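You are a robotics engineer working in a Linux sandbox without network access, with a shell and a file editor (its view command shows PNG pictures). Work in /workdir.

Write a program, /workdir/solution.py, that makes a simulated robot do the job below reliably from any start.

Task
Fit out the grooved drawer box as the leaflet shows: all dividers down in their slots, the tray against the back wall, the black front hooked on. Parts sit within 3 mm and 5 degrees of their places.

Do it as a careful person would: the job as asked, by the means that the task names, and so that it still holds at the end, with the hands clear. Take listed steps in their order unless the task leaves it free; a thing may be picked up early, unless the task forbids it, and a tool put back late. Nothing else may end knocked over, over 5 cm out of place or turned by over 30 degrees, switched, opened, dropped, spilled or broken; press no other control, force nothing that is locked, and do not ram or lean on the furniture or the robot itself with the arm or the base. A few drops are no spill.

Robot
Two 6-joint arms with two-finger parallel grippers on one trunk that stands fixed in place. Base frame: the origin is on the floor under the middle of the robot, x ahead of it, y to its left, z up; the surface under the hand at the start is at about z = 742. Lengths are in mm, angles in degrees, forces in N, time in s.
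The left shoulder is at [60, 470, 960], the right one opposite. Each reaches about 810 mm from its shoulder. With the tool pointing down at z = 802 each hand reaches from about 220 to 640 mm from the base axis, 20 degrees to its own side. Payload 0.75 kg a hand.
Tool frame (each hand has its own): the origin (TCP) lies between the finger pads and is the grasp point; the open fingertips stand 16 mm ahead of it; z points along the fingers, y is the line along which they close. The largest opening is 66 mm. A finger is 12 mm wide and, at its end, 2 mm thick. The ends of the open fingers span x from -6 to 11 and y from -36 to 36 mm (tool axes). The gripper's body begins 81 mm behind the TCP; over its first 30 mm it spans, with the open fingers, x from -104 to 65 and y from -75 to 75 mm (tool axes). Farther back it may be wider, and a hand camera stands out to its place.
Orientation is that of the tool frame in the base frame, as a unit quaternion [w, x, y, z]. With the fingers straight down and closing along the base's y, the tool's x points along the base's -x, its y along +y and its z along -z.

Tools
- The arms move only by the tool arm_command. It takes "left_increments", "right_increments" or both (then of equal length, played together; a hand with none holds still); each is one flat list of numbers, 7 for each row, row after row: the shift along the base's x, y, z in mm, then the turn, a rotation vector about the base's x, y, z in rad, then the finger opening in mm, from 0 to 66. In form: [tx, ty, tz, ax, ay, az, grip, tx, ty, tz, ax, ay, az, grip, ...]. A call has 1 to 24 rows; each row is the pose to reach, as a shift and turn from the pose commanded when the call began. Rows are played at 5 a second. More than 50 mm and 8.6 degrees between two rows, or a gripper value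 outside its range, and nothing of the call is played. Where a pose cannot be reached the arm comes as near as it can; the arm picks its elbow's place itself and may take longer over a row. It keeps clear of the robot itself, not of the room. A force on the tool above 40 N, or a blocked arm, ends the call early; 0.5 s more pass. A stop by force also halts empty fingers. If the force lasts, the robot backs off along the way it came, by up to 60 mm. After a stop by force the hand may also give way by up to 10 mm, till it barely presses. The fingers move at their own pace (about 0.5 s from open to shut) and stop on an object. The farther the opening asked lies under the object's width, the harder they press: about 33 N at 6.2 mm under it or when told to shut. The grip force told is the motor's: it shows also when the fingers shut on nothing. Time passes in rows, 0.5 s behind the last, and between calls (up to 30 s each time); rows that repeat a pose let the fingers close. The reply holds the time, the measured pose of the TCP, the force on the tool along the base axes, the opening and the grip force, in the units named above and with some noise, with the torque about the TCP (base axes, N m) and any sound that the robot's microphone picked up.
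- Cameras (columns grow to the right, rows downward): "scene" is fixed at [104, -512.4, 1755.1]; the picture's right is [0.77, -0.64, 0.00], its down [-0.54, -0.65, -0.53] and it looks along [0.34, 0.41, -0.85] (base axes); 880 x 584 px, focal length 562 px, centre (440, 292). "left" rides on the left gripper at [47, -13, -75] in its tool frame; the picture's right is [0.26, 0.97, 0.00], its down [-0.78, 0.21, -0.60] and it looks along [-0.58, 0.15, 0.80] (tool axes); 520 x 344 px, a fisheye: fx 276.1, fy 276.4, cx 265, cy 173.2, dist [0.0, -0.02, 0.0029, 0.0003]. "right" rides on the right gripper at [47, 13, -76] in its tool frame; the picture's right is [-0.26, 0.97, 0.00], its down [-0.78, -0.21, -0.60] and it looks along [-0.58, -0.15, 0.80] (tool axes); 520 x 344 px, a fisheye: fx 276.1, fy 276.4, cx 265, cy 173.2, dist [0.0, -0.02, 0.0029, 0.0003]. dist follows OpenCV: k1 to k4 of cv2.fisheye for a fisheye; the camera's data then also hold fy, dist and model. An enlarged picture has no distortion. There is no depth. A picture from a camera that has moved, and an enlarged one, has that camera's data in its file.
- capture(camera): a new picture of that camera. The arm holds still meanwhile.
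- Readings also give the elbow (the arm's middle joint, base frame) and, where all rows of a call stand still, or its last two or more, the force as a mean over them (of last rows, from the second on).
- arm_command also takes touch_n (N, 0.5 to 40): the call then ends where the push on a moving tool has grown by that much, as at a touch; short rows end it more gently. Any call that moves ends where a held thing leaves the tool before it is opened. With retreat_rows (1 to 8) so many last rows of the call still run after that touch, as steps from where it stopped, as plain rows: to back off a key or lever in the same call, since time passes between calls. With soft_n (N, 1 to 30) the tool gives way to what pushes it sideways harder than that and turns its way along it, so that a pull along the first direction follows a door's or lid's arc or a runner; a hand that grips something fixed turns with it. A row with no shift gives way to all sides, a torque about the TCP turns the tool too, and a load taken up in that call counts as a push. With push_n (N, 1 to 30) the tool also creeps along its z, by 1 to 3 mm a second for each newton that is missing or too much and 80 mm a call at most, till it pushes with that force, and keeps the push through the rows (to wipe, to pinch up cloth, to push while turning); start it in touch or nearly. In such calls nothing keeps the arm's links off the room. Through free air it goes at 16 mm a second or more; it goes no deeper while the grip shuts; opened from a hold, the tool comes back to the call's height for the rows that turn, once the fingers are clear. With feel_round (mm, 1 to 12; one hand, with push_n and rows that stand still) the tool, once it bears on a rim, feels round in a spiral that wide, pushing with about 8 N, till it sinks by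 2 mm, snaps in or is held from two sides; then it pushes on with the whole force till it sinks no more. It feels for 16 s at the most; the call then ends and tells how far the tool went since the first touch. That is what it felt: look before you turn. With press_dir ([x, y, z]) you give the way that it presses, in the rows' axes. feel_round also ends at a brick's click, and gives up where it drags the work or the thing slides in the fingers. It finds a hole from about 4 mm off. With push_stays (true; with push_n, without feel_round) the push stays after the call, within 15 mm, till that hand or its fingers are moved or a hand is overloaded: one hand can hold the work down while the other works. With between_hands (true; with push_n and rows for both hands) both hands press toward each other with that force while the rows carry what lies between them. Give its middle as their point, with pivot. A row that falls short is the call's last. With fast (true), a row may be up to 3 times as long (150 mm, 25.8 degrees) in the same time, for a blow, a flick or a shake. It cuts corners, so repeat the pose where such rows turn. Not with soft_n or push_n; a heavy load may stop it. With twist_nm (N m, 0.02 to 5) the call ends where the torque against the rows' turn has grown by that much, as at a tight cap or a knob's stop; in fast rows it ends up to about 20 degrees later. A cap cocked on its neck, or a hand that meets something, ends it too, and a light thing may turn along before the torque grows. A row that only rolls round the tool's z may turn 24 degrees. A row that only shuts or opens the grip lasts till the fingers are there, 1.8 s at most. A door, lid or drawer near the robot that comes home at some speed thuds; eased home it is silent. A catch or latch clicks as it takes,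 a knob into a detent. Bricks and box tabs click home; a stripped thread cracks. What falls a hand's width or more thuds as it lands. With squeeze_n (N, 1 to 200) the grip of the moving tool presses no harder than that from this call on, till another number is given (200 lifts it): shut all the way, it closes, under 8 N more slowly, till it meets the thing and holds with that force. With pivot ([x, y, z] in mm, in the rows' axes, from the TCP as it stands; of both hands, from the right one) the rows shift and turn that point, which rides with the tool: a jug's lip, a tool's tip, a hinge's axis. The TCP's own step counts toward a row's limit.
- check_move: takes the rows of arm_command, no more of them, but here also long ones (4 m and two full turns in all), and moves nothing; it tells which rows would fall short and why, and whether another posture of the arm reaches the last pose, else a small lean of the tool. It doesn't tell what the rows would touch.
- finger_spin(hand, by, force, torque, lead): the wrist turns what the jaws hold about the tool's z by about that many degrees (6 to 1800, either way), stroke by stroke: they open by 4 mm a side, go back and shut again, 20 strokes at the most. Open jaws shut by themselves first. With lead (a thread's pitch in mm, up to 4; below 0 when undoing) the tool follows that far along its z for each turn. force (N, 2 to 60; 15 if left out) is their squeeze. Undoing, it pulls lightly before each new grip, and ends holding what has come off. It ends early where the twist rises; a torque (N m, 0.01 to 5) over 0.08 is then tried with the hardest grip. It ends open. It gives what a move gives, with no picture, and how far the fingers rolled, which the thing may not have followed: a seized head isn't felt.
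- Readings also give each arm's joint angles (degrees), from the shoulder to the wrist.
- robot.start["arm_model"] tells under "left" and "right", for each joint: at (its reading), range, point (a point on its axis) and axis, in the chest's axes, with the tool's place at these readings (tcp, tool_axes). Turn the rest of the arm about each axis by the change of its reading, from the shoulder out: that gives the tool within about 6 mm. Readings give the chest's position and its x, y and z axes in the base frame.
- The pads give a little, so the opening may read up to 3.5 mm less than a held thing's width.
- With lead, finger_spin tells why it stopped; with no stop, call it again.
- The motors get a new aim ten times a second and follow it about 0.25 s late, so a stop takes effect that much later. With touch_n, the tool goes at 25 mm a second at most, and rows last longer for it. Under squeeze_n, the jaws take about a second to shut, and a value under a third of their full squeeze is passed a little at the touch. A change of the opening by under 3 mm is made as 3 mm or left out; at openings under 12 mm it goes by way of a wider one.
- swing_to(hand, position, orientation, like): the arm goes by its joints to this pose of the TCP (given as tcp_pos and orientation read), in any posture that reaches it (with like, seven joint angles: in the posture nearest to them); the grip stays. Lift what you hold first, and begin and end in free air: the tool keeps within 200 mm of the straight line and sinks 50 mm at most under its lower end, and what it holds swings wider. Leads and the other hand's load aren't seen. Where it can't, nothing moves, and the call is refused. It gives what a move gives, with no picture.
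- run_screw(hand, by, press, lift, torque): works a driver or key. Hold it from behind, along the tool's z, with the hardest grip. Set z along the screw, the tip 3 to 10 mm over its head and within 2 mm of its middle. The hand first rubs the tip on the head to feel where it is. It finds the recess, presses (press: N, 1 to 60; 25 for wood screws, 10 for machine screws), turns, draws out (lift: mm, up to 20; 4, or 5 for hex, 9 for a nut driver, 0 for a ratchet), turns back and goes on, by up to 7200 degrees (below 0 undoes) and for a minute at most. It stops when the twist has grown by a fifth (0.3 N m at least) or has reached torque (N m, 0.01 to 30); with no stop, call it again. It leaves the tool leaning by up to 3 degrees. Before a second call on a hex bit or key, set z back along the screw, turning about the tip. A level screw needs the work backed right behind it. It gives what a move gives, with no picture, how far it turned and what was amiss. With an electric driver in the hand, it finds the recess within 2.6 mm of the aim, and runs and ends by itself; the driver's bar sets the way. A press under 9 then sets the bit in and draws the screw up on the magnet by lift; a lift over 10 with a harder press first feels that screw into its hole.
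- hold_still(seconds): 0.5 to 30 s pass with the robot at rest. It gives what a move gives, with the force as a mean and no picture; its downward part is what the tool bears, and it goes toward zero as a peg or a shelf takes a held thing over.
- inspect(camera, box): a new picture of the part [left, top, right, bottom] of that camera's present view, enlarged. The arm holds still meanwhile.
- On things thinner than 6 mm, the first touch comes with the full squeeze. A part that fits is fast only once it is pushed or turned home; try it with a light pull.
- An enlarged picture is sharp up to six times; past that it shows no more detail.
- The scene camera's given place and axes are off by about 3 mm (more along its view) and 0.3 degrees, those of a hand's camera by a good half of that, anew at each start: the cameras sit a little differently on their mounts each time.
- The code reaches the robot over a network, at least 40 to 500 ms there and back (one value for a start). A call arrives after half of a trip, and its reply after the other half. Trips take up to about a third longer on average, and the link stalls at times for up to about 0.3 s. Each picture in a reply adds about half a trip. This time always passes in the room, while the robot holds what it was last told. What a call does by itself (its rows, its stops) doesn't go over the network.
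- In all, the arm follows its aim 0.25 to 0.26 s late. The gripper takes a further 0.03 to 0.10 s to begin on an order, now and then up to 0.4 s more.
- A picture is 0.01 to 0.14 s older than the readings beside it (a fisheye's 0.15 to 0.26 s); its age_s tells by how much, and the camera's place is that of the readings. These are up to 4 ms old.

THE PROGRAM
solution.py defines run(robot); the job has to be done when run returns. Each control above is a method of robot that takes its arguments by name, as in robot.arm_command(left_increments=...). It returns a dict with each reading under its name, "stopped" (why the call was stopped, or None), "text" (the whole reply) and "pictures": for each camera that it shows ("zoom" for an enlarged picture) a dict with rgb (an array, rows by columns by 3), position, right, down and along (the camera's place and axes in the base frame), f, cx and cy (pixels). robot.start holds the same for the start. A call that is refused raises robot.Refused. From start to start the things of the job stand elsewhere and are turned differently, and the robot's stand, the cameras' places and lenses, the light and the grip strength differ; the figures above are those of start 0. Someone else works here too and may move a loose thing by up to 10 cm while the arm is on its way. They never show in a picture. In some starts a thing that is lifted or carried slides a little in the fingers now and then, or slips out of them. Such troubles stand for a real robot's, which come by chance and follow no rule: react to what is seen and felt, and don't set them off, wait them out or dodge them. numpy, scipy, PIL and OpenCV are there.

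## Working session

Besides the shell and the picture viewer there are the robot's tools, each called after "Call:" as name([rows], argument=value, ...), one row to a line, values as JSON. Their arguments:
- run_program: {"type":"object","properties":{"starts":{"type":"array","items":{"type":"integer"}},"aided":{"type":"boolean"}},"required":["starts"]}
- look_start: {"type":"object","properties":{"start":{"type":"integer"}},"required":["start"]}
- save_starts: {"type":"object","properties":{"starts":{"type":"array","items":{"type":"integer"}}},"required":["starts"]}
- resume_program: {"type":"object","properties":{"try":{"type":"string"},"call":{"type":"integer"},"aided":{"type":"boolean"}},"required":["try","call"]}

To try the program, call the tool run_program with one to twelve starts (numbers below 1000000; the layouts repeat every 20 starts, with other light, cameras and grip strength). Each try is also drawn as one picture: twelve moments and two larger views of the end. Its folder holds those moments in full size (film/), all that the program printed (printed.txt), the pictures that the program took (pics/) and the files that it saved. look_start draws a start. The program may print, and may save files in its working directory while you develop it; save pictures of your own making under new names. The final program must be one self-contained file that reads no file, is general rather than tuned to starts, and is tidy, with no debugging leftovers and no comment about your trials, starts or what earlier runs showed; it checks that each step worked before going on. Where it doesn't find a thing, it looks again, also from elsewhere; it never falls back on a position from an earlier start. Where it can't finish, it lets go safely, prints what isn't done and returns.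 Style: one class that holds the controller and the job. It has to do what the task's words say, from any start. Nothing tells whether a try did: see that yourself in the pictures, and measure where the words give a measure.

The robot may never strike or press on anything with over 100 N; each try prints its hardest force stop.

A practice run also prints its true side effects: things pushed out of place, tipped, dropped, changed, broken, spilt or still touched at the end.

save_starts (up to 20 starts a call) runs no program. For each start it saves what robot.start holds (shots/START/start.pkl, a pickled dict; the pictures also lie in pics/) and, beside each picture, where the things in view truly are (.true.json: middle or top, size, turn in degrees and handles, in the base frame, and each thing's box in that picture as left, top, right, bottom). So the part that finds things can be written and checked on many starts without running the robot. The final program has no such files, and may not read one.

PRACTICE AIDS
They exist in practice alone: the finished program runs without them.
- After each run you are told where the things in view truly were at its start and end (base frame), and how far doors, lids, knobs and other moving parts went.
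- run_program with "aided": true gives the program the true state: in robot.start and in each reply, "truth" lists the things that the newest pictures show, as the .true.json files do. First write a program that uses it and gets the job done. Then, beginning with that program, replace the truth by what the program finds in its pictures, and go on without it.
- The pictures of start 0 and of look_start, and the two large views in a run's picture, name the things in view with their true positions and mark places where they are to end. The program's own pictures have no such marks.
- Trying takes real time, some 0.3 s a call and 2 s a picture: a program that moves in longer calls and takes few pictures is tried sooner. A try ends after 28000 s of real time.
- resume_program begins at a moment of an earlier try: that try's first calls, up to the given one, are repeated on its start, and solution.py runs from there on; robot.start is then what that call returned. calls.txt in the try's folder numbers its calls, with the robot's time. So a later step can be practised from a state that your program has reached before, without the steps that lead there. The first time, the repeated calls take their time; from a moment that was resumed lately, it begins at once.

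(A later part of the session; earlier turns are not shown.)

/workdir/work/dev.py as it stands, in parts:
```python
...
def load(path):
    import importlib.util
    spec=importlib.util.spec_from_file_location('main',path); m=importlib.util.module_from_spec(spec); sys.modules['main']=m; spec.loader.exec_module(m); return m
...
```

```bash
cd /workdir/work; grep -E "ends|place|insert|pass_level|hand_over|pick|hover|regrip|FLIP" ../runs/041_start227/log.txt | cut -c1-170 | awk 'NR>40' | head -230
```

```text
    [345] ends long divider 1 [ 5.3  3.4 89.5] [ 5.3  6.6 87.1] roll -0.1 grip [16.8 -0.3 20.1] p-7.4 r0.3 y-0.0 F[-1.4, 2.2, -2.7]
[345 t616] pass_level long divider 1 left 77 (np.float64(-0.8), 0.0)
    [360] ends long divider 1 [ 7.4  5.3 61.6] [ 7.   5.9 77.5] roll -0.2 grip [16.6 -0.3 19.8] p-10.7 r0.2 y0.2 F[2.8, -5.7, 0.3]
    [368] ends long divider 1 [ 4.4  3.5 81.9] [ 4.4  7.5 80.6] roll -0.1 grip [16.6 -0.3 19.9] p-10.8 r0.1 y0.2 F[-0.4, 1.3, -1.7]
[369 t656] hover long divider 1 left (np.float64(-1.2), 0.0)
    [374] ends long divider 1 [ 3.9  3.6 90.6] [ 3.9  7.  88.5] roll -0.0 grip [16.7 -0.3 20. ] p-10.9 r0.2 y0.1 F[3.6, -4.9, -0.1]
    [379] ends long divider 1 [ 4.8  3.1 88.1] [ 4.8  5.2 86.5] roll -0.0 grip [16.7 -0.2 20.1] p-10.8 r0.2 y0.1 F[-0.7, 1.4, -2.2]
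    [384] ends long divider 1 [ 5.1  3.7 88.7] [ 5.1  5.8 87.6] roll 0.0 grip [16.7 -0.2 20. ] p-10.9 r0.2 y0.1 F[1.9, -1.6, -1.4]
    [389] ends long divider 1 [ 5.4  3.5 89. ] [ 5.3  6.5 87.5] roll -0.1 grip [16.7 -0.2 20.1] p-11.0 r0.2 y0.1 F[-2.8, 4.7, -1.9]
    [394] ends long divider 1 [ 5.7  3.1 87.3] [ 5.7  6.1 86.4] roll -0.1 grip [16.6 -0.2 20.1] p-11.0 r0.2 y0.1 F[-3.3, 4.2, -2.3]
    [399] ends long divider 1 [ 5.4  4.3 88.4] [ 5.3  5.6 86.6] roll 0.0 grip [16.7 -0.2 20.3] p-11.0 r0.2 y0.1 F[-3.3, 5.3, -3.2]
[399 t678] pass_level long divider 1 left 77 (np.float64(-1.2), 0.0)
    [414] ends long divider 1 [ 6.   4.3 63.6] [ 5.7  7.5 77.3] roll 0.2 grip [16.7 -0.3 20.2] p-14.0 r0.4 y0.0 F[1.1, -2.3, -1.3]
    [422] ends long divider 1 [ 5.8  3.9 79.9] [ 5.8  6.5 79.2] roll 0.2 grip [16.6 -0.3 20.2] p-14.4 r0.1 y0.1 F[0.1, 1.5, -2.9]
[423 t718] hover long divider 1 left (np.float64(-1.2), 0.0)
    [429] ends long divider 1 [ 7.   2.4 85.8] [ 7.   4.6 85.4] roll -0.1 grip [16.4 -0.3 20.5] p-14.4 r0.2 y0.1 F[-1.8, 3.5, -3.4]
    [434] ends long divider 1 [ 4.8  5.  90.9] [ 4.8  7.4 88.1] roll 0.3 grip [16.5 -0.3 20.5] p-14.5 r0.2 y0.1 F[0.3, 0.6, -1.6]
    [439] ends long divider 1 [ 6.1  3.2 88.2] [ 6.1  5.8 85.8] roll 0.1 grip [16.6 -0.2 20.6] p-14.6 r0.2 y0.1 F[0.1, 1.6, -2.0]
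    [444] ends long divider 1 [ 5.5  5.2 90.9] [ 5.4  7.8 87.3] roll 0.4 grip [16.5 -0.2 20.3] p-14.5 r0.2 y0.1 F[2.7, -5.9, -0.4]
    [449] ends long divider 1 [ 6.   3.7 88.1] [ 6.   5.7 87.4] roll 0.1 grip [16.5 -0.2 20.4] p-14.6 r0.2 y0.1 F[-2.3, 3.9, -2.8]
    [454] ends long divider 1 [ 5.5  6.5 90.3] [ 5.5  6.8 87.1] roll 0.3 grip [16.5 -0.3 20.4] p-14.6 r0.2 y0.1 F[4.4, -6.3, 0.4]
[454 t742] pass_level long divider 1 left 77 (np.float64(-1.2), 0.0)
    [469] ends long divider 1 [ 7.3  4.5 60. ] [ 6.8  5.5 78.2] roll 0.3 grip [16.3 -0.3 20.4] p-18.1 r-0.1 y0.2 F[-3.1, 5.4, -2.6]
    [478] ends long divider 1 [ 6.3  6.6 83.2] [ 6.2  6.4 80.3] roll 0.1 grip [16.4 -0.3 20.5] p-18.2 r-0.1 y0.3 F[0.1, -0.4, -1.5]
[479 t784] hover long divider 1 left (np.float64(-1.2), 0.0)
    [484] ends long divider 1 [ 6.   2.5 87. ] [ 6.   5.9 85.6] roll 0.2 grip [16.5 -0.3 20.6] p-18.3 r-0.2 y0.2 F[2.5, -3.6, -3.6]
    [489] ends long divider 1 [ 6.3  3.5 87.8] [ 6.3  5.4 86.2] roll -0.0 grip [16.5 -0.3 20.8] p-18.4 r-0.2 y0.3 F[-0.3, 2.4, -3.0]
    [494] ends long divider 1 [ 5.6  3.4 88.6] [ 5.6  5.7 86.4] roll 0.2 grip [16.5 -0.3 20.9] p-18.4 r-0.3 y0.3 F[1.0, 0.9, -3.4]
    [499] ends long divider 1 [ 5.7  4.8 90.2] [ 5.7  6.4 87.4] roll 0.3 grip [16.5 -0.2 20.8] p-18.3 r-0.3 y0.3 F[-2.1, 2.9, -2.4]
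    [504] ends long divider 1 [ 5.7  4.6 90. ] [ 5.6  7.4 87.7] roll 0.4 grip [16.5 -0.2 20.8] p-18.3 r-0.3 y0.3 F[-1.4, 3.6, -2.3]
    [509] ends long divider 1 [ 5.2  5.9 90. ] [ 5.2  6.5 86.6] roll 0.4 grip [16.5 -0.2 20.9] p-18.2 r-0.3 y0.3 F[0.2, 1.0, -1.5]
[509 t806] pass_level long divider 1 left 77 (np.float64(-1.2), 0.0)
    [524] ends long divider 1 [ 6.4  4.6 62.4] [ 6.1  6.8 76.2] roll 0.2 grip [16.5 -0.2 21.1] p-21.2 r-0.1 y0.3 F[3.0, -4.9, -2.0]
    [533] ends long divider 1 [ 6.3  3.6 77.7] [ 6.2  7.  79. ] roll 0.2 grip [16.3 -0.3 20.9] p-21.7 r0.1 y-0.0 F[2.0, -3.8, -2.3]
[534 t847] hover long divider 1 left (np.float64(-1.2), 0.0)
    [540] ends long divider 1 [ 5.8  4.2 88.2] [ 5.8  5.7 86.6] roll 0.3 grip [16.3 -0.3 21. ] p-21.7 r0.2 y0.0 F[-2.0, 3.0, -2.3]
    [545] ends long divider 1 [ 6.4  3.5 89.2] [ 6.4  6.7 86.9] roll 0.2 grip [16.4 -0.3 21. ] p-21.7 r0.3 y0.0 F[1.2, -4.2, -0.5]
    [550] ends long divider 1 [ 6.5  5.2 88.9] [ 6.5  6.7 87.2] roll 0.2 grip [16.3 -0.3 20.9] p-21.8 r0.2 y0.0 F[-0.4, 2.5, -2.5]
    [555] ends long divider 1 [ 5.6  4.  89.1] [ 5.6  6.5 87.1] roll 0.3 grip [16.4 -0.3 21. ] p-21.7 r0.2 y-0.0 F[0.2, 0.4, -1.8]
    [560] ends long divider 1 [ 6.5  5.2 87.4] [ 6.5  5.4 86. ] roll 0.3 grip [16.3 -0.2 21. ] p-21.7 r0.2 y-0.0 F[-0.3, -0.8, -3.1]
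    [565] ends long divider 1 [ 5.9  5.6 89.9] [ 5.9  7.2 87.1] roll 0.5 grip [16.4 -0.2 21. ] p-21.7 r0.2 y-0.0 F[1.6, -2.0, -1.2]
[565 t871] pass_level long divider 1 left 77 (np.float64(-1.2), 0.0)
    [580] ends long divider 1 [ 6.5  5.1 60.6] [ 6.1  7.1 77.8] roll 0.6 grip [16.6 -0.3 21.2] p-25.2 r0.0 y0.1 F[4.7, -7.6, -0.2]
    [588] ends long divider 1 [ 7.4  5.3 82.9] [ 7.4  6.6 81.2] roll 0.3 grip [16.4 -0.4 21. ] p-25.3 r0.1 y0.1 F[0.2, -1.5, -0.3]
[589 t911] hover long divider 1 left (np.float64(-1.2), 0.0)
    [594] ends long divider 1 [ 4.8  2.5 89.7] [ 4.8  6.5 87.9] roll 0.4 grip [16.4 -0.3 21.2] p-25.4 r0.1 y0.0 F[1.2, -2.7, -1.3]
    [599] ends long divider 1 [ 4.9  4.2 89.2] [ 4.9  6.5 87. ] roll 0.6 grip [16.5 -0.3 21.2] p-25.4 r0.1 y0.0 F[2.6, -4.0, -2.7]
    [604] ends long divider 1 [ 5.6  4.1 90.2] [ 5.6  7.2 87.1] roll 0.6 grip [16.5 -0.3 21.2] p-25.4 r0.1 y0.0 F[0.4, 0.8, -0.8]
    [609] ends long divider 1 [ 5.5  5.2 90.2] [ 5.5  6.6 87.3] roll 0.5 grip [16.5 -0.3 21.2] p-25.3 r0.1 y0.0 F[1.9, -3.8, -1.4]
    [614] ends long divider 1 [ 6.3  3.2 88.5] [ 6.3  6.3 87.9] roll 0.3 grip [16.5 -0.3 21.3] p-25.5 r0.1 y0.1 F[-2.0, 4.3, -1.8]
    [619] ends long divider 1 [ 5.3  3.6 90.1] [ 5.3  7.2 87.9] roll 0.6 grip [16.5 -0.3 21.3] p-25.5 r0.1 y0.0 F[1.0, -0.6, -0.1]
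[619 t932] pass_level long divider 1 left 77 (np.float64(-1.2), 0.0)
    [634] ends long divider 1 [ 6.6  6.1 65. ] [ 6.4  7.  77.4] roll 0.7 grip [16.5 -0.3 21.6] p-28.2 r-0.0 y0.2 F[1.9, -0.4, -0.9]
    [642] ends long divider 1 [ 6.2  2.9 81.2] [ 6.2  6.8 80.2] roll 0.5 grip [16.5 -0.3 21.5] p-28.4 r0.0 y0.1 F[0.6, -0.8, -0.6]
[643 t970] hover long divider 1 left (np.float64(-1.2), 0.0)
    [648] ends long divider 1 [ 5.   4.5 89.6] [ 5.   7.7 87.4] roll 0.5 grip [16.5 -0.3 21.4] p-28.4 r0.1 y0.2 F[2.8, -6.9, -0.4]
    [653] ends long divider 1 [ 7.1  5.8 88.1] [ 7.1  7.2 86.7] roll 0.4 grip [16.5 -0.3 21.5] p-28.4 r0.1 y0.1 F[1.8, -2.9, -2.2]
    [658] ends long divider 1 [ 7.4  4.2 86.8] [ 7.4  6.4 86.1] roll 0.3 grip [16.5 -0.3 21.6] p-28.4 r0.1 y0.1 F[0.9, 0.2, -3.5]
    [663] ends long divider 1 [ 7.3  4.5 87.7] [ 7.3  6.9 86.5] roll 0.5 grip [16.4 -0.3 21.6] p-28.4 r0.1 y0.1 F[3.0, -7.4, -0.9]
    [668] ends long divider 1 [ 7.   5.  87.7] [ 7.   6.  87.1] roll 0.4 grip [16.4 -0.3 21.6] p-28.5 r0.1 y0.1 F[-0.4, 2.6, -3.6]
    [673] ends long divider 1 [ 6.5  3.8 88.6] [ 6.5  6.3 87. ] roll 0.3 grip [16.5 -0.3 21.6] p-28.6 r0.1 y0.1 F[0.1, 1.2, -2.2]
[673 t992] pass_level long divider 1 left 77 (np.float64(-1.2), 0.0)
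    [688] ends long divider 1 [ 7.6  2.9 62.7] [ 7.3  5.9 78.1] roll 0.3 grip [16.6 -0.2 22.1] p-31.7 r0.1 y0.0 F[-2.0, 6.3, -1.8]
   insert -> None 99.7s
[688 t1016] insert long divider 1 left
    [694] ends long divider 1 [ 7.4  4.  64.7] [ 7.1  6.7 78.7] roll 0.4 grip [16.7 -0.5 21.7] p-31.4 r0.1 y0.1 F[-0.9, 3.3, -1.1]
    [702] ends long divider 1 [ 7.   3.8 83.6] [ 7.   5.9 81.3] roll 0.4 grip [16.6 -0.5 21.7] p-31.5 r0.1 y0.0 F[0.8, 0.6, -1.6]
[703 t1038] hover long divider 1 left (np.float64(-0.4), 0.0)
    [708] ends long divider 1 [ 6.1  3.8 90.7] [ 6.1  6.  88.2] roll 0.4 grip [16.6 -0.5 21.6] p-31.5 r0.1 y0.1 F[3.4, -6.3, -1.8]
    [713] ends long divider 1 [ 7.9  4.  89. ] [ 7.9  7.  87.4] roll 0.7 grip [16.7 -0.5 21.8] p-31.5 r0.1 y0.1 F[0.1, -1.8, -2.4]
    [718] ends long divider 1 [ 7.4  4.9 89.1] [ 7.4  6.  87.6] roll 0.6 grip [16.7 -0.4 21.9] p-31.5 r0.1 y0.1 F[0.8, -2.6, -1.6]
    [723] ends long divider 1 [ 7.8  3.5 87.9] [ 7.7  5.8 86.2] roll 0.3 grip [16.7 -0.4 21.9] p-31.5 r0.1 y0.1 F[1.1, -2.2, -2.6]
    [728] ends long divider 1 [ 8.3  2.7 86.3] [ 8.3  5.2 86.4] roll 0.5 grip [16.8  0.2 22.8] p-31.7 r-0.0 y-0.1 F[0.1, 2.6, -3.7]
    [733] ends long divider 1 [ 6.4  7.  92.6] [ 6.4  7.4 88.8] roll 0.6 grip [16.8 -0.1 22.4] p-31.5 r0.0 y0.0 F[2.4, -5.1, -1.6]
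[733 t1059] pass_level long divider 1 left 77 (np.float64(-0.4), 0.0)
    [748] ends long divider 1 [ 7.9  4.2 66.1] [ 7.8  5.  76.1] roll 0.6 grip [17.   0.  22.8] p-33.8 r-0.1 y0.1 F[-0.3, 3.7, -0.9]
    [756] ends long divider 1 [ 8.   1.  79.7] [ 8.   6.  79.6] roll -0.2 grip [16.3 -0.3 22.1] p-34.1 r0.0 y0.0 F[0.1, 0.8, -2.1]
[757 t1098] hover long divider 1 left (np.float64(-0.8), 0.0)
    [762] ends long divider 1 [ 7.1  2.8 89.9] [ 7.1  5.7 86.9] roll 0.1 grip [16.3 -0.3 22. ] p-34.0 r0.1 y-0.0 F[1.1, -1.8, -2.2]
    [767] ends long divider 1 [ 7.5  3.2 87.8] [ 7.5  5.4 86.8] roll 0.4 grip [16.4 -0.3 22.2] p-34.1 r0.1 y0.0 F[-1.6, 3.0, -2.2]
    [772] ends long divider 1 [ 8.   3.4 88.4] [ 8.   5.6 87.5] roll 0.4 grip [16.4 -0.3 22.2] p-34.1 r0.1 y0.0 F[0.6, -0.8, -1.7]
    [777] ends long divider 1 [ 8.   3.7 88.8] [ 8.   5.8 87.7] roll 0.3 grip [16.4 -0.3 22.2] p-34.1 r0.1 y0.0 F[1.6, -3.2, -0.6]
    [782] ends long divider 1 [ 7.6  4.  88.5] [ 7.6  6.  87.3] roll 0.6 grip [16.4 -0.3 22.2] p-34.1 r0.1 y-0.0 F[-0.6, 0.6, -2.9]
    [787] ends long divider 1 [ 7.   4.5 89.6] [ 7.   5.8 87.4] roll 0.5 grip [16.5 -0.3 22.3] p-34.1 r0.1 y0.0 F[1.7, -1.9, -1.8]
[787 t1120] pass_level long divider 1 left 77 (np.float64(-0.8), 0.0)
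    [802] ends long divider 1 [ 8.7  5.4 61. ] [ 8.2  4.2 77.6] roll 0.6 grip [16.5 -0.3 22.3] p-37.2 r-0.3 y0.2 F[1.6, -3.0, -1.2]
    [810] ends long divider 1 [ 7.2  1.2 80.8] [ 7.2  4.8 79.6] roll -0.0 grip [16.4 -0.3 22.4] p-37.3 r-0.2 y0.2 F[0.6, -0.2, -2.0]
[811 t1160] hover long divider 1 left (np.float64(-1.2), 0.0)
    [816] ends long divider 1 [ 6.8  3.2 87. ] [ 6.8  4.3 86.5] roll 0.2 grip [16.4 -0.3 22.4] p-37.4 r-0.2 y0.2 F[0.4, -1.2, -2.0]
    [821] ends long divider 1 [ 7.   3.4 87.4] [ 7.   4.5 86.7] roll 0.2 grip [16.4 -0.3 22.4] p-37.4 r-0.2 y0.2 F[1.0, -1.8, -0.5]
    [826] ends long divider 1 [ 7.2  3.6 87.9] [ 7.2  4.3 87. ] roll 0.2 grip [16.5 -0.4 22.5] p-37.3 r-0.2 y0.2 F[1.2, -1.1, -1.4]
    [831] ends long divider 1 [ 7.   3.3 88. ] [ 7.   4.5 87.3] roll 0.2 grip [16.5 -0.4 22.5] p-37.4 r-0.2 y0.2 F[1.3, -2.7, -1.9]
    [836] ends long divider 1 [ 7.8  2.5 86.2] [ 7.8  4.2 86. ] roll 0.2 grip [16.6 -0.3 22.6] p-37.5 r-0.2 y0.2 F[0.4, 1.3, -2.5]
    [841] ends long divider 1 [ 6.8  4.6 88.3] [ 6.8  4.7 87. ] roll 0.3 grip [16.6 -0.2 22.5] p-37.4 r-0.2 y0.2 F[-0.5, -0.7, -1.7]
[841 t1182] pass_level long divider 1 left 77 (np.float64(-1.2), 0.0)
    [856] ends long divider 1 [ 8.6  2.1 61.5] [ 8.2  4.1 77.3] roll 0.2 grip [16.7 -0.2 22.9] p-40.4 r-0.2 y0.2 F[-1.3, 2.8, -0.4]
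    [864] ends long divider 1 [ 7.2  0.1 80.4] [ 7.1  4.9 79.8] roll 0.2 grip [16.5 -0.3 22.6] p-40.4 r-0.2 y0.2 F[0.4, -0.6, -1.3]
[865 t1222] hover long divider 1 left (np.float64(-1.2), 0.0)
    [870] ends long divider 1 [ 6.5  3.2 87.6] [ 6.5  6.1 87. ] roll 0.5 grip [16.5 -0.3 22.7] p-40.5 r-0.2 y0.2 F[3.1, -5.3, -1.5]
    [875] ends long divider 1 [ 6.7  2.8 87.5] [ 6.7  4.3 86.6] roll 0.3 grip [16.5 -0.3 22.7] p-40.5 r-0.2 y0.2 F[1.6, -1.2, -1.8]
    [880] ends long divider 1 [ 6.8  2.2 87.7] [ 6.8  4.8 86.8] roll 0.3 grip [16.5 -0.3 22.7] p-40.5 r-0.2 y0.2 F[2.2, -5.0, -2.3]
    [885] ends long divider 1 [ 6.8  0.9 87.2] [ 6.8  3.3 86.8] roll -0.0 grip [16.5 -0.3 22.7] p-40.5 r-0.2 y0.2 F[0.3, -0.7, -2.2]
    [890] ends long divider 1 [ 7.   2.4 87.9] [ 7.   3.2 87.3] roll -0.1 grip [16.5 -0.3 22.8] p-40.5 r-0.2 y0.2 F[-1.8, 4.5, -1.4]
    [895] ends long divider 1 [ 6.9  3.4 88. ] [ 6.9  3.4 87.5] roll -0.1 grip [16.5 -0.3 22.8] p-40.5 r-0.2 y0.2 F[0.9, -0.9, -1.4]
[895 t1244] pass_level long divider 1 left 77 (np.float64(-1.2), 0.0)
    [910] ends long divider 1 [ 8.1  0.9 62. ] [ 7.7  3.3 77.6] roll 0.0 grip [16.6 -0.2 23. ] p-43.5 r-0.2 y0.1 F[-1.8, 1.1, -1.5]
    [918] ends long divider 1 [ 6.7  0.9 82. ] [ 6.7  4.  80. ] roll -0.2 grip [16.7 -0.3 23. ] p-43.4 r-0.2 y0.1 F[0.3, -1.4, -2.0]
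[919 t1284] hover long divider 1 left (np.float64(-1.2), 0.0)
    [924] ends long divider 1 [ 7.1  3.2 87. ] [ 7.1  4.6 86.3] roll 0.3 grip [16.7 -0.2 23.1] p-43.5 r-0.2 y0.2 F[0.6, -1.9, -2.5]
    [929] ends long divider 1 [ 6.7  5.1 89.2] [ 6.7  4.2 87.1] roll 0.2 grip [16.7 -0.3 23.1] p-43.4 r-0.2 y0.2 F[0.9, -3.1, -2.4]
    [934] ends long divider 1 [ 7.3  3.3 86.2] [ 7.3  3.3 87.3] roll 0.0 grip [16.8 -0.2 23.1] p-43.5 r-0.2 y0.2 F[1.1, -0.3, -2.5]
    [939] ends long divider 1 [ 6.6  3.1 89. ] [ 6.6  3.2 87.6] roll -0.0 grip [16.8 -0.2 23.2] p-43.5 r-0.2 y0.2 F[0.2, 0.7, -1.9]
    [944] ends long divider 1 [ 7.   3.4 89.3] [ 7.   4.  87.7] roll 0.0 grip [16.7 -0.2 23.2] p-43.4 r-0.2 y0.2 F[1.1, 0.6, -0.8]
    [949] ends long divider 1 [ 7.4  0.9 88.6] [ 7.4  2.6 87.2] roll -0.1 grip [16.7 -0.2 23.3] p-43.4 r-0.2 y0.2 F[-0.8, 3.1, -0.9]
[949 t1306] pass_level long divider 1 left 77 (np.float64(-1.2), 0.0)
    [964] ends long divider 1 [ 7.5  2.6 65.2] [ 7.3  3.6 76.6] roll 0.4 grip [17.1 -0.  23.9] p-45.8 r-0.2 y0.2 F[-0.7, 3.3, -1.5]
    [972] ends long divider 1 [ 6.9  0.1 82.3] [ 6.9  4.3 81. ] roll 0.0 grip [16.8 -0.2 23.4] p-45.8 r-0.2 y0.2 F[0.7, -0.3, -0.4]
[973 t1346] hover long divider 1 left (np.float64(-1.2), 0.0)
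    [978] ends long divider 1 [ 7.1  2.9 87.9] [ 7.1  3.9 87.3] roll 0.1 grip [16.8 -0.2 23.4] p-45.8 r-0.2 y0.2 F[-0.2, -0.5, -1.7]
    [983] ends long divider 1 [ 6.4  3.1 88.4] [ 6.4  1.9 87.1] roll -0.3 grip [16.8 -0.2 23.4] p-45.8 r-0.2 y0.1 F[0.7, -0.5, -2.6]
    [988] ends long divider 1 [ 6.5  2.3 87.6] [ 6.5  2.2 87.5] roll -0.2 grip [16.7 -0.2 23.4] p-45.9 r-0.2 y0.1 F[-0.7, 4.0, -2.7]
    [993] ends long divider 1 [ 6.1  3.9 89.8] [ 6.1  4.4 87.9] roll 0.3 grip [16.9 -0.2 23.5] p-46.0 r-0.2 y0.2 F[1.6, -4.6, -2.2]
    [998] ends long divider 1 [ 7.1  3.2 89.7] [ 7.1  3.1 87.5] roll 0.0 grip [16.9 -0.2 23.4] p-45.8 r-0.2 y0.1 F[0.6, -2.1, -2.7]
    [1003] ends long divider 1 [ 7.1  0.7 87.5] [ 7.1  2.2 87. ] roll -0.2 grip [16.8 -0.2 23.5] p-46.0 r-0.2 y0.1 F[0.1, -2.6, -1.9]
[1003 t1368] pass_level long divider 1 left 77 (np.float64(-1.2), 0.0)
    [1018] ends long divider 1 [ 8.2  1.7 61.4] [ 7.8  3.5 77.4] roll 0.1 grip [16.9 -0.2 23.6] p-49.0 r-0.1 y0.0 F[0.8, -2.5, -2.7]
    [1026] ends long divider 1 [ 7.2  2.9 83.3] [ 7.2  3.2 80.8] roll -0.1 grip [16.8 -0.2 23.5] p-49.1 r-0.1 y0.1 F[0.3, -2.1, -2.1]
[1027 t1407] hover long divider 1 left (np.float64(-1.2), 0.0)
    [1032] ends long divider 1 [ 6.1  1.9 88.8] [ 6.1  2.8 87.7] roll -0.1 grip [17.  -0.2 23.7] p-49.1 r-0.1 y0.1 F[0.1, 1.5, -0.1]
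    [1037] ends long divider 1 [ 5.8  2.3 90.1] [ 5.7  2.8 87.7] roll -0.0 grip [17.  -0.2 23.6] p-49.0 r-0.1 y0.1 F[1.5, -2.7, -1.7]
    [1042] ends long divider 1 [ 6.4  3.4 90.7] [ 6.4  2.8 87.6] roll -0.2 grip [17.  -0.2 23.6] p-49.0 r-0.1 y0.2 F[0.6, -1.1, -1.5]
    [1047] ends long divider 1 [ 7.   3.2 88.1] [ 7.   2.3 87.7] roll -0.1 grip [16.9 -0.2 23.8] p-49.1 r-0.1 y0.2 F[0.2, 1.0, -2.4]
    [1052] ends long divider 1 [ 6.3  1.9 89.2] [ 6.3  2.4 87.9] roll -0.1 grip [17.1 -0.2 23.9] p-49.1 r-0.1 y0.2 F[1.4, 1.9, -2.2]
    [1057] ends long divider 1 [ 6.6  2.1 90. ] [ 6.5  2.  87.4] roll -0.4 grip [17.1 -0.2 23.9] p-49.1 r-0.1 y0.2 F[0.4, 3.0, -1.9]
[1057 t1428] pass_level long divider 1 left 77 (np.float64(-1.2), 0.0)
    [1072] ends long divider 1 [ 8.1  4.4 63.9] [ 7.9  1.8 77.2] roll 0.0 grip [17.1 -0.3 24.2] p-51.8 r-0.6 y0.3 F[-1.0, 2.1, -1.0]
    [1080] ends long divider 1 [ 6.4 -1.2 83. ] [ 6.3  2.5 80.8] roll -0.4 grip [17.  -0.2 23.9] p-51.8 r-0.4 y0.3 F[0.1, -0.7, -2.1]
[1081 t1468] hover long divider 1 left (np.float64(-1.2), 0.0)
    [1086] ends long divider 1 [ 6.6  2.2 87.7] [ 6.6  3.2 87.7] roll -0.2 grip [17.  -0.2 24. ] p-51.8 r-0.4 y0.2 F[1.3, -0.9, -3.3]
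    [1091] ends long divider 1 [ 5.3  2.6 89.9] [ 5.2  2.1 87.8] roll -0.2 grip [17.  -0.2 24. ] p-51.9 r-0.3 y0.2 F[0.3, 0.4, -2.1]
    [1096] ends long divider 1 [ 5.7  3.5 91.2] [ 5.7  2.2 88.2] roll -0.4 grip [17.  -0.2 24. ] p-51.9 r-0.3 y0.2 F[-0.6, 3.5, -1.7]
    [1101] ends long divider 1 [ 5.1  3.1 91.5] [ 5.1  2.3 87.8] roll -0.3 grip [17.1 -0.1 24.1] p-51.9 r-0.3 y0.2 F[0.2, 1.9, -2.5]
    [1106] ends long divider 1 [ 5.   2.6 91.4] [ 5.   1.3 88. ] roll -0.6 grip [17.1 -0.2 24.2] p-52.0 r-0.3 y0.2 F[-1.7, 4.9, -0.8]
    [1111] ends long divider 1 [ 5.1  2.8 91.9] [ 5.1  2.3 88. ] roll -0.3 grip [17.1 -0.2 24.1] p-51.9 r-0.3 y0.2 F[0.4, -2.1, -1.1]
[1111 t1488] pass_level long divider 1 left 77 (np.float64(-1.2), 0.0)
    [1126] ends long divider 1 [ 7.3  2.3 64.1] [ 7.   2.2 77.3] roll -0.3 grip [17.1 -0.2 24.2] p-54.7 r-0.2 y0.1 F[-0.6, 2.0, -1.5]
   insert -> None 89.0s
[1126 t1512] hand_over long divider 1 left
    [1142] ends long divider 1 [133.3 283.6 221.5] [-187.8  -44.4  220.3] roll -0.8 grip [17.1 -0.1 24.4] p-54.8 r-0.3 y0.1 F[0.7, -1.2, -1.7]
   hand_over -> right 11.0s
      FLIP long divider 1 1
[1157 t1602] insert long divider 1 right
    [1172] ends long divider 1 [  1.4   2.8 102.1] [  1.4   0.8 105.4] roll 1.1 grip [64.3 -0.2 20.8] p-20.3 r-1.0 y0.2 F[2.1, 6.1, -0.3]
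[1172 t1649] hover long divider 1 right (0, 0.0)
    [1177] ends long divider 1 [ 1.2  0.7 82.4] [ 1.2  0.9 83.9] roll 0.2 grip [64.3 -0.2 20.9] p-20.2 r-1.0 y0.2 F[-1.8, -6.3, -1.5]
[1177 t1652] hover long divider 1 right (0.0, 0.0)
[1177 t1652] pass_level long divider 1 right 77 (0.0, 0.0)
    [1185] ends long divider 1 [ 0.2  0.4 68.8] [ 0.2  0.5 68.4] roll 0.1 grip [64.1 -0.2 20.5] p-20.2 r-1.1 y0.2 F[1.5, 4.7, 1.0]
    [1190] ends long divider 1 [ 1.1  0.1 51.5] [ 1.1  0.1 52.3] roll -0.1 grip [64.1 -0.1 21. ] p-20.1 r-1.0 y0.2 F[-3.0, -12.1, -1.3]
    [1195] ends long divider 1 [ 1.2  0.2 33.2] [ 1.2  0.4 35.5] roll 0.4 grip [64.3 -0.1 21.2] p-20.3 r-1.2 y0.3 F[-2.6, -10.6, -1.2]
    [1200] ends long divider 1 [ 1.2 -0.  19.1] [ 1.2 -0.1 19.8] roll 0.1 grip [64.2 -0.2 20.7] p-20.3 r-1.3 y0.3 F[1.7, 3.9, 0.2]
    [1205] ends long divider 1 [ 0.8 -0.   2.1] [ 0.8 -0.   4.8] roll -0.2 grip [64.2 -0.1 21. ] p-20.5 r-1.3 y0.4 F[-1.9, -3.9, 1.0]
    [1210] ends long divider 1 [ 0.  -0.7 -0.2] [ 0.  -0.7 -0.1] roll -0.1 grip [64.3 -0.1 21.2] p-20.5 r-1.5 y0.3 F[1.1, 5.1, 3.2]
    [1216] ends long divider 1 [-0.  -0.7 -0.2] [-0.  -0.4 -0.4] roll 0.2 grip [64.5  0.8 84.6] p-20.2 r-1.3 y0.4 F[4.9, 16.3, -0.5]
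   insert -> None 15.7s
[1216 t1692] place long divider 2
[1216 t1692] pick long divider 2
      FLIP long divider 2 1
   pick -> left 6.1s
[1236 t1732] insert long divider 2 left
    [1252] ends long divider 2 [  4.5   4.4 100.3] [  4.5   5.5 102.4] roll -0.2 grip [15.3 -0.3 22.7] p-9.8 r0.2 y0.0 F[2.2, -4.4, 0.1]
[1252 t1784] hover long divider 2 left (0, 0.0)
    [1257] ends long divider 2 [ 1.4  5.1 89.2] [ 1.4  4.7 88.6] roll 0.6 grip [15.4 -0.2 22.6] p-9.6 r0.1 y-0.0 F[-3.4, 6.6, -0.4]
    [1262] ends long divider 2 [ 4.2  1.7 83.1] [ 4.2  1.1 84.6] roll -0.1 grip [15.4 -0.2 22.5] p-9.6 r0.1 y-0.1 F[-3.7, 4.4, 0.5]
    [1267] ends long divider 2 [ 2.6  4.5 88. ] [ 2.6  3.2 88.1] roll 0.2 grip [15.4 -0.3 22.4] p-9.5 r0.1 y-0.1 F[-1.0, 2.4, 1.9]
    [1272] ends long divider 2 [ 3.6  2.6 85.3] [ 3.6  3.4 86.4] roll 0.2 grip [15.4 -0.3 22.4] p-9.5 r0.1 y-0.0 F[-3.2, 5.9, 0.0]
[1272 t1798] hover long divider 2 left (0.0, 0.0)
    [1277] ends long divider 2 [ 5.2  2.7 83. ] [ 5.2  2.4 87.3] roll 0.1 grip [15.4 -0.3 22.4] p-9.5 r0.1 y-0.0 F[-7.7, 13.4, -0.6]
    [1282] ends long divider 2 [ 3.7  0.9 82.2] [ 3.6  1.3 86.2] roll -0.0 grip [15.4  0.3 23.9] p-9.6 r0.2 y0.1 F[-6.7, 12.3, -1.9]
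    [1287] ends long divider 2 [ 3.8  2.2 82.6] [ 3.8  2.3 86.2] roll 0.1 grip [15.4 -0.3 22.6] p-9.5 r0.0 y0.1 F[0.1, 0.1, -0.6]
[1287 t1809] pass_level long divider 2 left 77 (0.0, 0.0)
    [1302] ends long divider 2 [ 5.9  1.3 57.6] [ 5.3  1.8 77.8] roll 0.0 grip [15.2 -0.2 23. ] p-12.5 r0.1 y0.1 F[-1.7, 4.7, -3.3]
    [1310] ends long divider 2 [ 4.6  4.6 82.3] [ 4.5  3.  84.5] roll 0.6 grip [15.3 -0.2 22.9] p-12.5 r0.1 y0.1 F[-1.6, 2.5, -1.9]
[1311 t1848] hover long divider 2 left (np.float64(-0.4), 0.0)
[1311 t1848] pass_level long divider 2 left 77 (np.float64(-0.4), 0.0)
    [1326] ends long divider 2 [ 3.5  3.3 75.2] [ 3.5  3.4 77.1] roll 0.2 grip [15.2 -0.2 22.8] p-12.9 r0.3 y0.0 F[0.0, -2.4, 1.4]
    [1334] ends long divider 2 [ 4.6  3.4 82.3] [ 4.6  1.7 83.2] roll 0.5 grip [15.2 -0.2 22.9] p-12.9 r0.3 y0.0 F[-0.9, 1.5, -0.7]
[1335 t1886] hover long divider 2 left (0.5, 0.0)
    [1340] ends long divider 2 [ 4.3  1.2 89. ] [ 4.3  1.1 90.6] roll 0.3 grip [15.2 -0.2 22.7] p-12.8 r0.3 y0.0 F[-0.1, 0.0, -0.3]
    [1345] ends long divider 2 [ 3.6  4.4 89.8] [ 3.6  1.8 91.3] roll 0.3 grip [15.2 -0.2 23. ] p-12.8 r0.2 y0.0 F[-4.3, 7.7, -2.8]
    [1350] ends long divider 2 [ 4.1  1.8 86.3] [ 4.1  1.9 90. ] roll 0.3 grip [15.4  0.2 22.6] p-12.8 r0.3 y0.0 F[4.1, -7.7, -1.1]
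[1350 t1896] pass_level long divider 2 left 77 (0.5, 0.0)
    [1365] ends long divider 2 [ 6.3  3.2 60.6] [ 5.8  2.8 77.6] roll 0.4 grip [15.3 -0.2 22.9] p-15.2 r0.1 y0.0 F[-1.4, 3.7, -3.3]
    [1373] ends long divider 2 [ 6.1  3.7 79.6] [ 6.1  2.4 82.6] roll 0.2 grip [15.1 -0.2 22.9] p-15.2 r0.1 y0.0 F[-2.8, 4.4, -2.7]
[1374 t1935] hover long divider 2 left (np.float64(0.09999999999999998), 0.0)
    [1379] ends long divider 2 [ 4.3  2.6 86.8] [ 4.3  2.7 90.8] roll 0.3 grip [15.2 -0.1 22.9] p-15.2 r0.1 y0.0 F[-2.6, 6.3, -2.0]
    [1384] ends long divider 2 [ 4.   1.8 85.3] [ 4.   1.8 86.7] roll 0.1 grip [15.2 -0.2 22.8] p-15.2 r0.1 y0.0 F[0.3, 1.1, -2.3]
    [1389] ends long divider 2 [ 3.7  2.3 88.5] [ 3.7  2.4 89.4] roll 0.1 grip [15.2 -0.1 22.7] p-15.2 r0.1 y0.0 F[1.1, 0.0, -1.6]
[1389 t1945] pass_level long divider 2 left 77 (np.float64(0.09999999999999998), 0.0)
    [1404] ends long divider 2 [ 6.   2.6 61.4] [ 5.6  2.7 77.4] roll 0.4 grip [15.1 -0.2 22.6] p-17.3 r0.1 y0.0 F[2.0, -3.9, -2.2]
    [1412] ends long divider 2 [ 6.9  4.7 75.8] [ 6.8  2.  81.3] roll 0.4 grip [14.8 -0.3 22.6] p-17.6 r-0.1 y0.0 F[4.0, -8.2, -0.1]
[1413 t1984] hover long divider 2 left (np.float64(-0.30000000000000004), 0.0)
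    [1418] ends long divider 2 [ 3.4  1.3 86.9] [ 3.4  1.4 88.3] roll 0.1 grip [14.9 -0.2 22.6] p-17.5 r-0.0 y0.0 F[4.7, -7.6, -0.4]
    [1423] ends long divider 2 [ 3.1  2.3 86.5] [ 3.1  0.3 88.5] roll -0.0 grip [14.9 -0.2 22.7] p-17.5 r-0.0 y0.0 F[-0.8, 3.8, -2.7]
[1423 t1990] pass_level long divider 2 left 77 (np.float64(-0.30000000000000004), 0.0)
    [1438] ends long divider 2 [ 4.2  0.7 66.3] [ 4.   4.9 77. ] roll 0.6 grip [14.8 -0.2 22.4] p-19.0 r-0.0 y0.2 F[-0.2, 0.0, -1.6]
    [1446] ends long divider 2 [ 5.7  6.2 76.8] [ 5.6  2.  81.2] roll 0.7 grip [14.7 -0.3 22.5] p-19.1 r-0.7 y0.0 F[4.3, -6.7, -0.3]
[1447 t2029] hover long divider 2 left (np.float64(-0.7000000000000001), 0.0)
    [1452] ends long divider 2 [ 2.5  2.2 86.9] [ 2.5  1.8 89.6] roll 0.1 grip [14.7 -0.4 22.3] p-19.0 r-0.6 y-0.1 F[4.5, -10.3, 0.2]
    [1457] ends long divider 2 [ 3.3  0.8 83.8] [ 3.3  0.1 88.1] roll -0.1 grip [14.7 -0.2 22.6] p-19.1 r-0.6 y-0.1 F[-2.3, 6.2, -2.8]
    [1462] ends long divider 2 [ 3.7  3.9 86.4] [ 3.7  2.3 88.3] roll 0.3 grip [14.7 -0.3 22.4] p-19.1 r-0.6 y-0.1 F[1.7, -3.6, -2.7]
    [1467] ends long divider 2 [ 4.1  0.8 83.9] [ 4.   1.2 87.9] roll 0.1 grip [14.7 -0.2 22.6] p-19.1 r-0.6 y-0.1 F[-3.2, 5.8, -3.5]
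    [1472] ends long divider 2 [ 1.8  2.4 88.2] [ 1.8  2.9 90.1] roll 0.4 grip [15.  -0.2 22.5] p-19.1 r-0.6 y-0.2 F[0.0, 0.9, -2.0]
[1472 t2046] pass_level long divider 2 left 77 (np.float64(-0.7000000000000001), 0.0)
    [1487] ends long divider 2 [ 4.8  3.7 62.5] [ 4.5  3.  77.3] roll 0.5 grip [14.7 -0.3 22.4] p-21.1 r-0.7 y-0.2 F[1.7, -3.4, -1.5]
    [1495] ends long divider 2 [ 4.9  4.1 79. ] [ 4.9  2.9 82.2] roll 0.2 grip [14.6 -0.3 22.4] p-21.2 r-0.8 y-0.2 F[0.2, -0.3, -1.3]
[1496 t2085] hover long divider 2 left (np.float64(-1.1), 0.0)
    [1501] ends long divider 2 [ 2.6  2.4 87.6] [ 2.6  2.7 90.1] roll 0.3 grip [14.6 -0.3 22.3] p-21.1 r-0.7 y-0.2 F[4.4, -7.9, 0.4]
    [1506] ends long divider 2 [ 3.4  1.9 87.2] [ 3.4  1.7 89.5] roll 0.0 grip [14.6 -0.3 22.3] p-21.1 r-0.7 y-0.2 F[-2.2, 7.1, -1.6]
    [1511] ends long divider 2 [ 3.   1.1 85.4] [ 3.   0.8 87.9] roll -0.0 grip [14.7 -0.3 22.5] p-21.2 r-0.7 y-0.2 F[0.0, 1.6, -2.7]
    [1516] ends long divider 2 [ 3.   2.4 85.4] [ 3.   2.4 88.7] roll 0.4 grip [14.7 -0.2 22.4] p-21.1 r-0.7 y-0.2 F[3.0, -5.9, -1.4]
[1516 t2098] pass_level long divider 2 left 77 (np.float64(-1.1), 0.0)
    [1531] ends long divider 2 [ 5.8  2.  60.8] [ 5.4  1.9 77.9] roll 0.3 grip [14.6 -0.3 22.4] p-23.2 r-0.7 y-0.2 F[0.5, -1.8, -1.1]
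    [1539] ends long divider 2 [ 4.9  3.5 81.3] [ 4.9  3.  84. ] roll 0.2 grip [14.6 -0.3 22.4] p-23.2 r-0.7 y-0.1 F[-1.1, 3.2, -1.0]
[1540 t2137] hover long divider 2 left (np.float64(-1.2), 0.0)
    [1545] ends long divider 2 [ 1.8  1.5 87.1] [ 1.8  1.5 89.2] roll 0.1 grip [14.6 -0.3 22.3] p-23.1 r-0.7 y-0.2 F[4.2, -8.9, -0.4]
    [1550] ends long divider 2 [ 2.8  1.6 87.1] [ 2.8  1.4 89.2] roll 0.1 grip [14.7 -0.3 22.4] p-23.2 r-0.7 y-0.2 F[-1.5, 6.0, -2.5]
    [1555] ends long divider 2 [ 3.4  0.5 84.8] [ 3.3  0.2 89.5] roll -0.1 grip [14.9  0.3 23.2] p-23.4 r-0.7 y-0.2 F[-2.5, 7.2, -2.7]
    [1560] ends long divider 2 [ 3.5  0.6 85.2] [ 3.5  1.  88.3] roll -0.0 grip [14.8  0.4 23.3] p-23.4 r-0.7 y-0.1 F[-3.6, 5.4, -2.7]
    [1565] ends long divider 2 [ 3.1  0.4 85. ] [ 3.   1.6 88.6] roll -0.0 grip [14.9  0.4 23. ] p-23.3 r-0.6 y-0.2 F[0.6, -1.4, -1.3]
```

```bash
cd /workdir/work; cat src/5_motion.py; ls ../runs/041_start227
```

```text
    # ------------------------------------------------------------ moving

    @staticmethod
    def read_tool(reply, hand):
        w, x, y, z = reply[hand + "_orientation"]
        return pose(Rotation.from_quat([x, y, z, w]).as_matrix(), reply[hand + "_tcp_pos"])

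    def note(self, reply):
        """Takes in a reply's readings; tells whether the call ran to its end.

        The farther a hand went, the less its local error holds.
        """
        for hand, arm in self.arms.items():
            tool = self.read_tool(reply, hand)
            step = difference(tool, forward(hand, arm.q))
            arm.q, arm.opening = joints(hand, tool), reply[hand + "_opening"]
            arm.posture = reply[hand + "_joint angles"]
            keep = np.exp(-0.005 - np.linalg.norm(step[:3]) / 250 - np.linalg.norm(step[3:]) / 0.8)
            frame = self.frames[hand]
            frame.local = between(np.eye(4), frame.local, keep)
            self.transform(hand, keep * np.eye(len(self.cov))[frame.at])
            self.loosen(hand, (1 - keep ** 2) * ARM_SLACK)
        return not reply["stopped"] and "out of reach" not in reply["text"]

    def rest(self, seconds=0.5):
        self.note(self.robot.hold_still(seconds=seconds))
        self.check_loads()

    def check_loads(self):
        """Fingers that have shut on a part have lost it: that interrupts the step at hand."""
        for hand, arm in self.arms.items():
            name = self.held(hand)
            if name and arm.opening < 2:
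                self.attach(name, None)
                raise InterruptedError(hand)

    def anchor(self, hand):
        """After a stop the commanded pose is unknown: sets it anew, where the hand is."""
        arm = self.arms[hand]
        arm.command = forward(hand, arm.q - arm.sag)
        x, y, z, w = Rotation.from_matrix(arm.command[:3, :3]).as_quat().tolist()
        try:
            arm.adrift = not self.note(self.robot.swing_to(
                hand=hand, position=arm.command[:3, 3].tolist(), orientation=[w, x, y, z], like=arm.posture))
        except self.robot.Refused:
            pass

    def increments(self, hand, tools):
        arm = self.arms[hand]
        return [float(value) for M in tools for value in (*difference(M, arm.command), arm.grip)]

    def play(self, rows):
        """Sends rows of commanded joint angles, equally many for each hand; False if stopped."""
        stops = [[self.arms[hand].command, *(forward(hand, q) for q in path)] for hand, path in rows.items()]
        poses = []
        for now, then in pairwise(zip(*stops)):
            count = 1 + int(max(row_share(a, b) for a, b in zip(now, then)))
            poses += [[between(a, b, k / count) for a, b in zip(now, then)] for k in range(1, count + 1)]
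        for first in range(0, len(poses), 24):
            paths = dict(zip(rows, zip(*poses[first:first + 24])))
            ran = self.note(self.robot.arm_command(**{
                hand + "_increments": self.increments(hand, path) for hand, path in paths.items()}))
            for hand, path in paths.items():
                arm = self.arms[hand]
                arm.command = path[-1]
                if not ran:
                    arm.command, arm.adrift, arm.onward = forward(hand, arm.q - arm.sag), True, None
            if not ran:
                self.rest()
                return False
            self.check_loads()
        return True

    def aim(self, hand, tools):
        """The joint readings at which the tool truly has these poses."""
        base, offsets, slack = (self.frames[hand + part].local for part in (" base", " joints", ""))
        return joints(hand, inverse(base) @ tools @ inverse(slack)) - offsets

    def follow(self, paths, learn=True, pause=True):
        """Goes through joint readings, leading each joint by its friction while it has to move.

        Without a pause, the joints stay under their lead, and the next path goes on from this one.
        """
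        rows, ways = {}, {}
        for hand, path in paths.items():
            arm = self.arms[hand]
            if arm.adrift:
                self.anchor(hand)
            way, idle, rows[hand] = np.zeros(6), np.zeros(6), []
            last = arm.q if arm.onward is None else arm.onward
            for q in [*path, path[-1], path[-1]][:len(path) + 2 * pause]:
                moved = np.abs(q - last) > LEAST_STEP
                way, last = np.where(moved, np.sign(q - last), way), np.where(moved, q, last)
                idle = (idle + 1) * ~moved
                rows[hand].append(q - arm.sag + way * arm.friction * (idle < 3))
            rows[hand].append(path[-1] - arm.sag if pause else rows[hand][-1])
            ways[hand], arm.onward = way, None if pause else path[-1]
        if not self.play(rows):
            return False
        for hand, way in ways.items() if learn else ():
            arm = self.arms[hand]
            short = (paths[hand][-1] - arm.q) * np.abs(way)
            usual = np.clip(short, -0.35 * DEG, 0.35 * DEG)
            arm.sag = np.clip(arm.sag - 0.2 * usual - 0.8 * (short - usual),
                              SAG - 2 * FRICTION, SAG + 2.5 * FRICTION)
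            least = 0.75 * FRICTION + 0.25 * np.maximum(arm.sag - SAG, 0) * (SAG > 0)
            arm.friction = np.clip(arm.friction + 0.15 * usual * way, least, 2 * FRICTION)
        return True

    def glide(self, hand, goal, pace=8.0, learn=True):
        """Moves the tool straight to a pose, by so many mm a row."""
        start = self.where(hand)
        way = difference(goal, start)
        count = int(max(np.linalg.norm(way[:3]), 200 * np.linalg.norm(way[3:])) / pace) + 1
        tools = np.array([between(start, goal, k / count) for k in range(1, count + 1)])
        return self.follow({hand: self.aim(hand, tools)}, learn)

    def settle(self, hand, goal, tolerance, points=FINGERTIP[None, :3, 3], tries=5):
        """Corrects in free air until points of the tool are that near their places, sideways."""
        for _ in range(tries):
            miss = np.abs(carry(self.where(hand), points) - carry(goal, points))
            if np.hypot(miss[:, 0], miss[:, 1]).max() < tolerance and miss[:, 2].max() < 2 * tolerance:
                return True
            self.glide(hand, goal)
        return False

    def jaws(self, hand, opening):
        arm = self.arms[hand]
        if abs(arm.grip - opening) >= 3:
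            arm.grip = float(opening)
            self.play({hand: [joints(hand, arm.command)] * 3})
        return arm.opening

    def route(self, hand, goal):
        """The joint path to a pose that is short and keeps clear, and its least gap on the way."""
        start, solid, routes = self.where(hand), self.obstacles(hand), []
        for lift, reach in [(0, 600), *product((40, 80, 130, 200), (590, 520, 440))]:
            stops = [start, raised(hand, start, lift, reach), raised(hand, goal, lift, reach), goal]
            stops = self.aim(hand, np.array(stops))
            stops[1:3] = np.clip(stops[1:3], np.minimum(LOWEST + 0.03, stops[::3]),
                                 np.maximum(HIGHEST - 0.03, stops[::3]))
            path = [stops[0]]
            for a, b in zip(stops, stops[1:]):
                count = int(np.abs((b - a) * [18, 18, 12, 9, 9, 9]).sum() * 0.9) + 1
                path += [a + (b - a) * k / count for k in range(1, count + 1)]
            tools = np.array([self.frames[hand + " base"].local
                              @ forward(hand, q + self.frames[hand + " joints"].local) for q in path])
            gaps = self.clearance(hand, tools, solid)
            ends = np.minimum(*(np.linalg.norm(tools[:, :3, 3] - end[:3, 3], axis=1) * 0.5 + edge
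                                for end, edge in ((start, gaps[0]), (goal, gaps[-1]))))
            lack = np.maximum(np.minimum(ends, 35) - gaps, 0).max()
            routes.append((len(path) + 3 * lack, lack, path[1:]))
            if lack == 0 and not lift:
                break
        return min(routes, key=lambda option: option[0])[1:]

    def travel(self, hand, goal, make_way=True):
        """Takes the hand through free air to a pose; an empty other hand makes way."""
        other = other_hand(hand)
        for _ in range(3):
            path = self.route(hand, goal)[1]
            gaps = self.clearance(hand, np.array([forward(hand, q) for q in path]), self.arm_solids(other))
            crowded = min(gaps[-1], gaps.min() + max(43 - gaps[0], 0)) < 40
            if make_way and crowded and self.arms[other].grip > 0:
                self.travel(other, self.parking(other), make_way=False)
                path = self.route(hand, goal)[1]
            if self.follow({hand: path}, learn=False):
                if np.abs(self.arms[hand].q - path[-1]).max() < 4 * DEG:
                    return True
                self.arms[hand].adrift = True
        return False

    def parking(self, hand):
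        """A pose off the table in which the arm hides the least from the scene camera."""
        out = np.sign(SHOULDER[hand][1])
        table = np.array(list(product(range(300, 701, 50), range(-600, 601, 60), [780.0])))
        options = []
        for waist, lean in product((-75, -45, 25, 55, 85), (-25, 10)):
            tool = forward(hand, np.array([out * waist, lean, 100 - lean, 0, 80, 0]) * DEG)
            tool = shift(z=1020 - tool[2, 3]) @ tool
            shade = hidden(self.where("scene")[:3, 3], table, self.arm_solids(hand, tool, 15)).sum()
            options.append((shade + (8 if waist < 0 else 0) + abs(waist - 40) / 30, tool))
        return min(options, key=lambda option: option[0])[1]

    def park(self, hand):
        self.travel(hand, self.parking(hand))

__pycache__
calls.pkl
calls.txt
film
film.png
fits
log.txt
main.py
pics
printed.txt
solution.py
```

```bash
cd /workdir/work; sed -n 66,86p ../runs/041_start227/calls.txt | cut -c1-260; python3 - <<'E'
import pickle
c=pickle.load(open('../runs/041_start227/calls.pkl','rb'))
print(type(c),len(c))
for k in range(70,80):
    x=c[k]
    print(k,type(x), (list(x.keys()) if isinstance(x,dict) else [type(y) for y in x]))
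E
cat sol_dev.py
```

```text
66 221.2 s inspect
67 222.4 s hold_still
68 224.8 s arm_command
69 226.2 s arm_command
70 227.5 s arm_command
71 229.7 s arm_command
72 229.7 s inspect
73 230.8 s hold_still
74 231.8 s arm_command
75 232.8 s hold_still
76 233.6 s swing_to
77 235.8 s arm_command
78 237.1 s arm_command
79 239.7 s arm_command
80 241.0 s arm_command
81 241.1 s inspect
82 241.3 s inspect
83 242.4 s hold_still
84 253.6 s arm_command
85 256.1 s arm_command
86 256.2 s inspect
<class 'tuple'> 3
import sys; sys.path.insert(0,'/workdir/work')
import dev, numpy as np
def run(robot):
    m,f=dev.start(robot)
    try: f.work()
    finally: dev.state(m,f)Traceback (most recent call last):
  File "<stdin>", line 5, in <module>
IndexError: tuple index out of range
```

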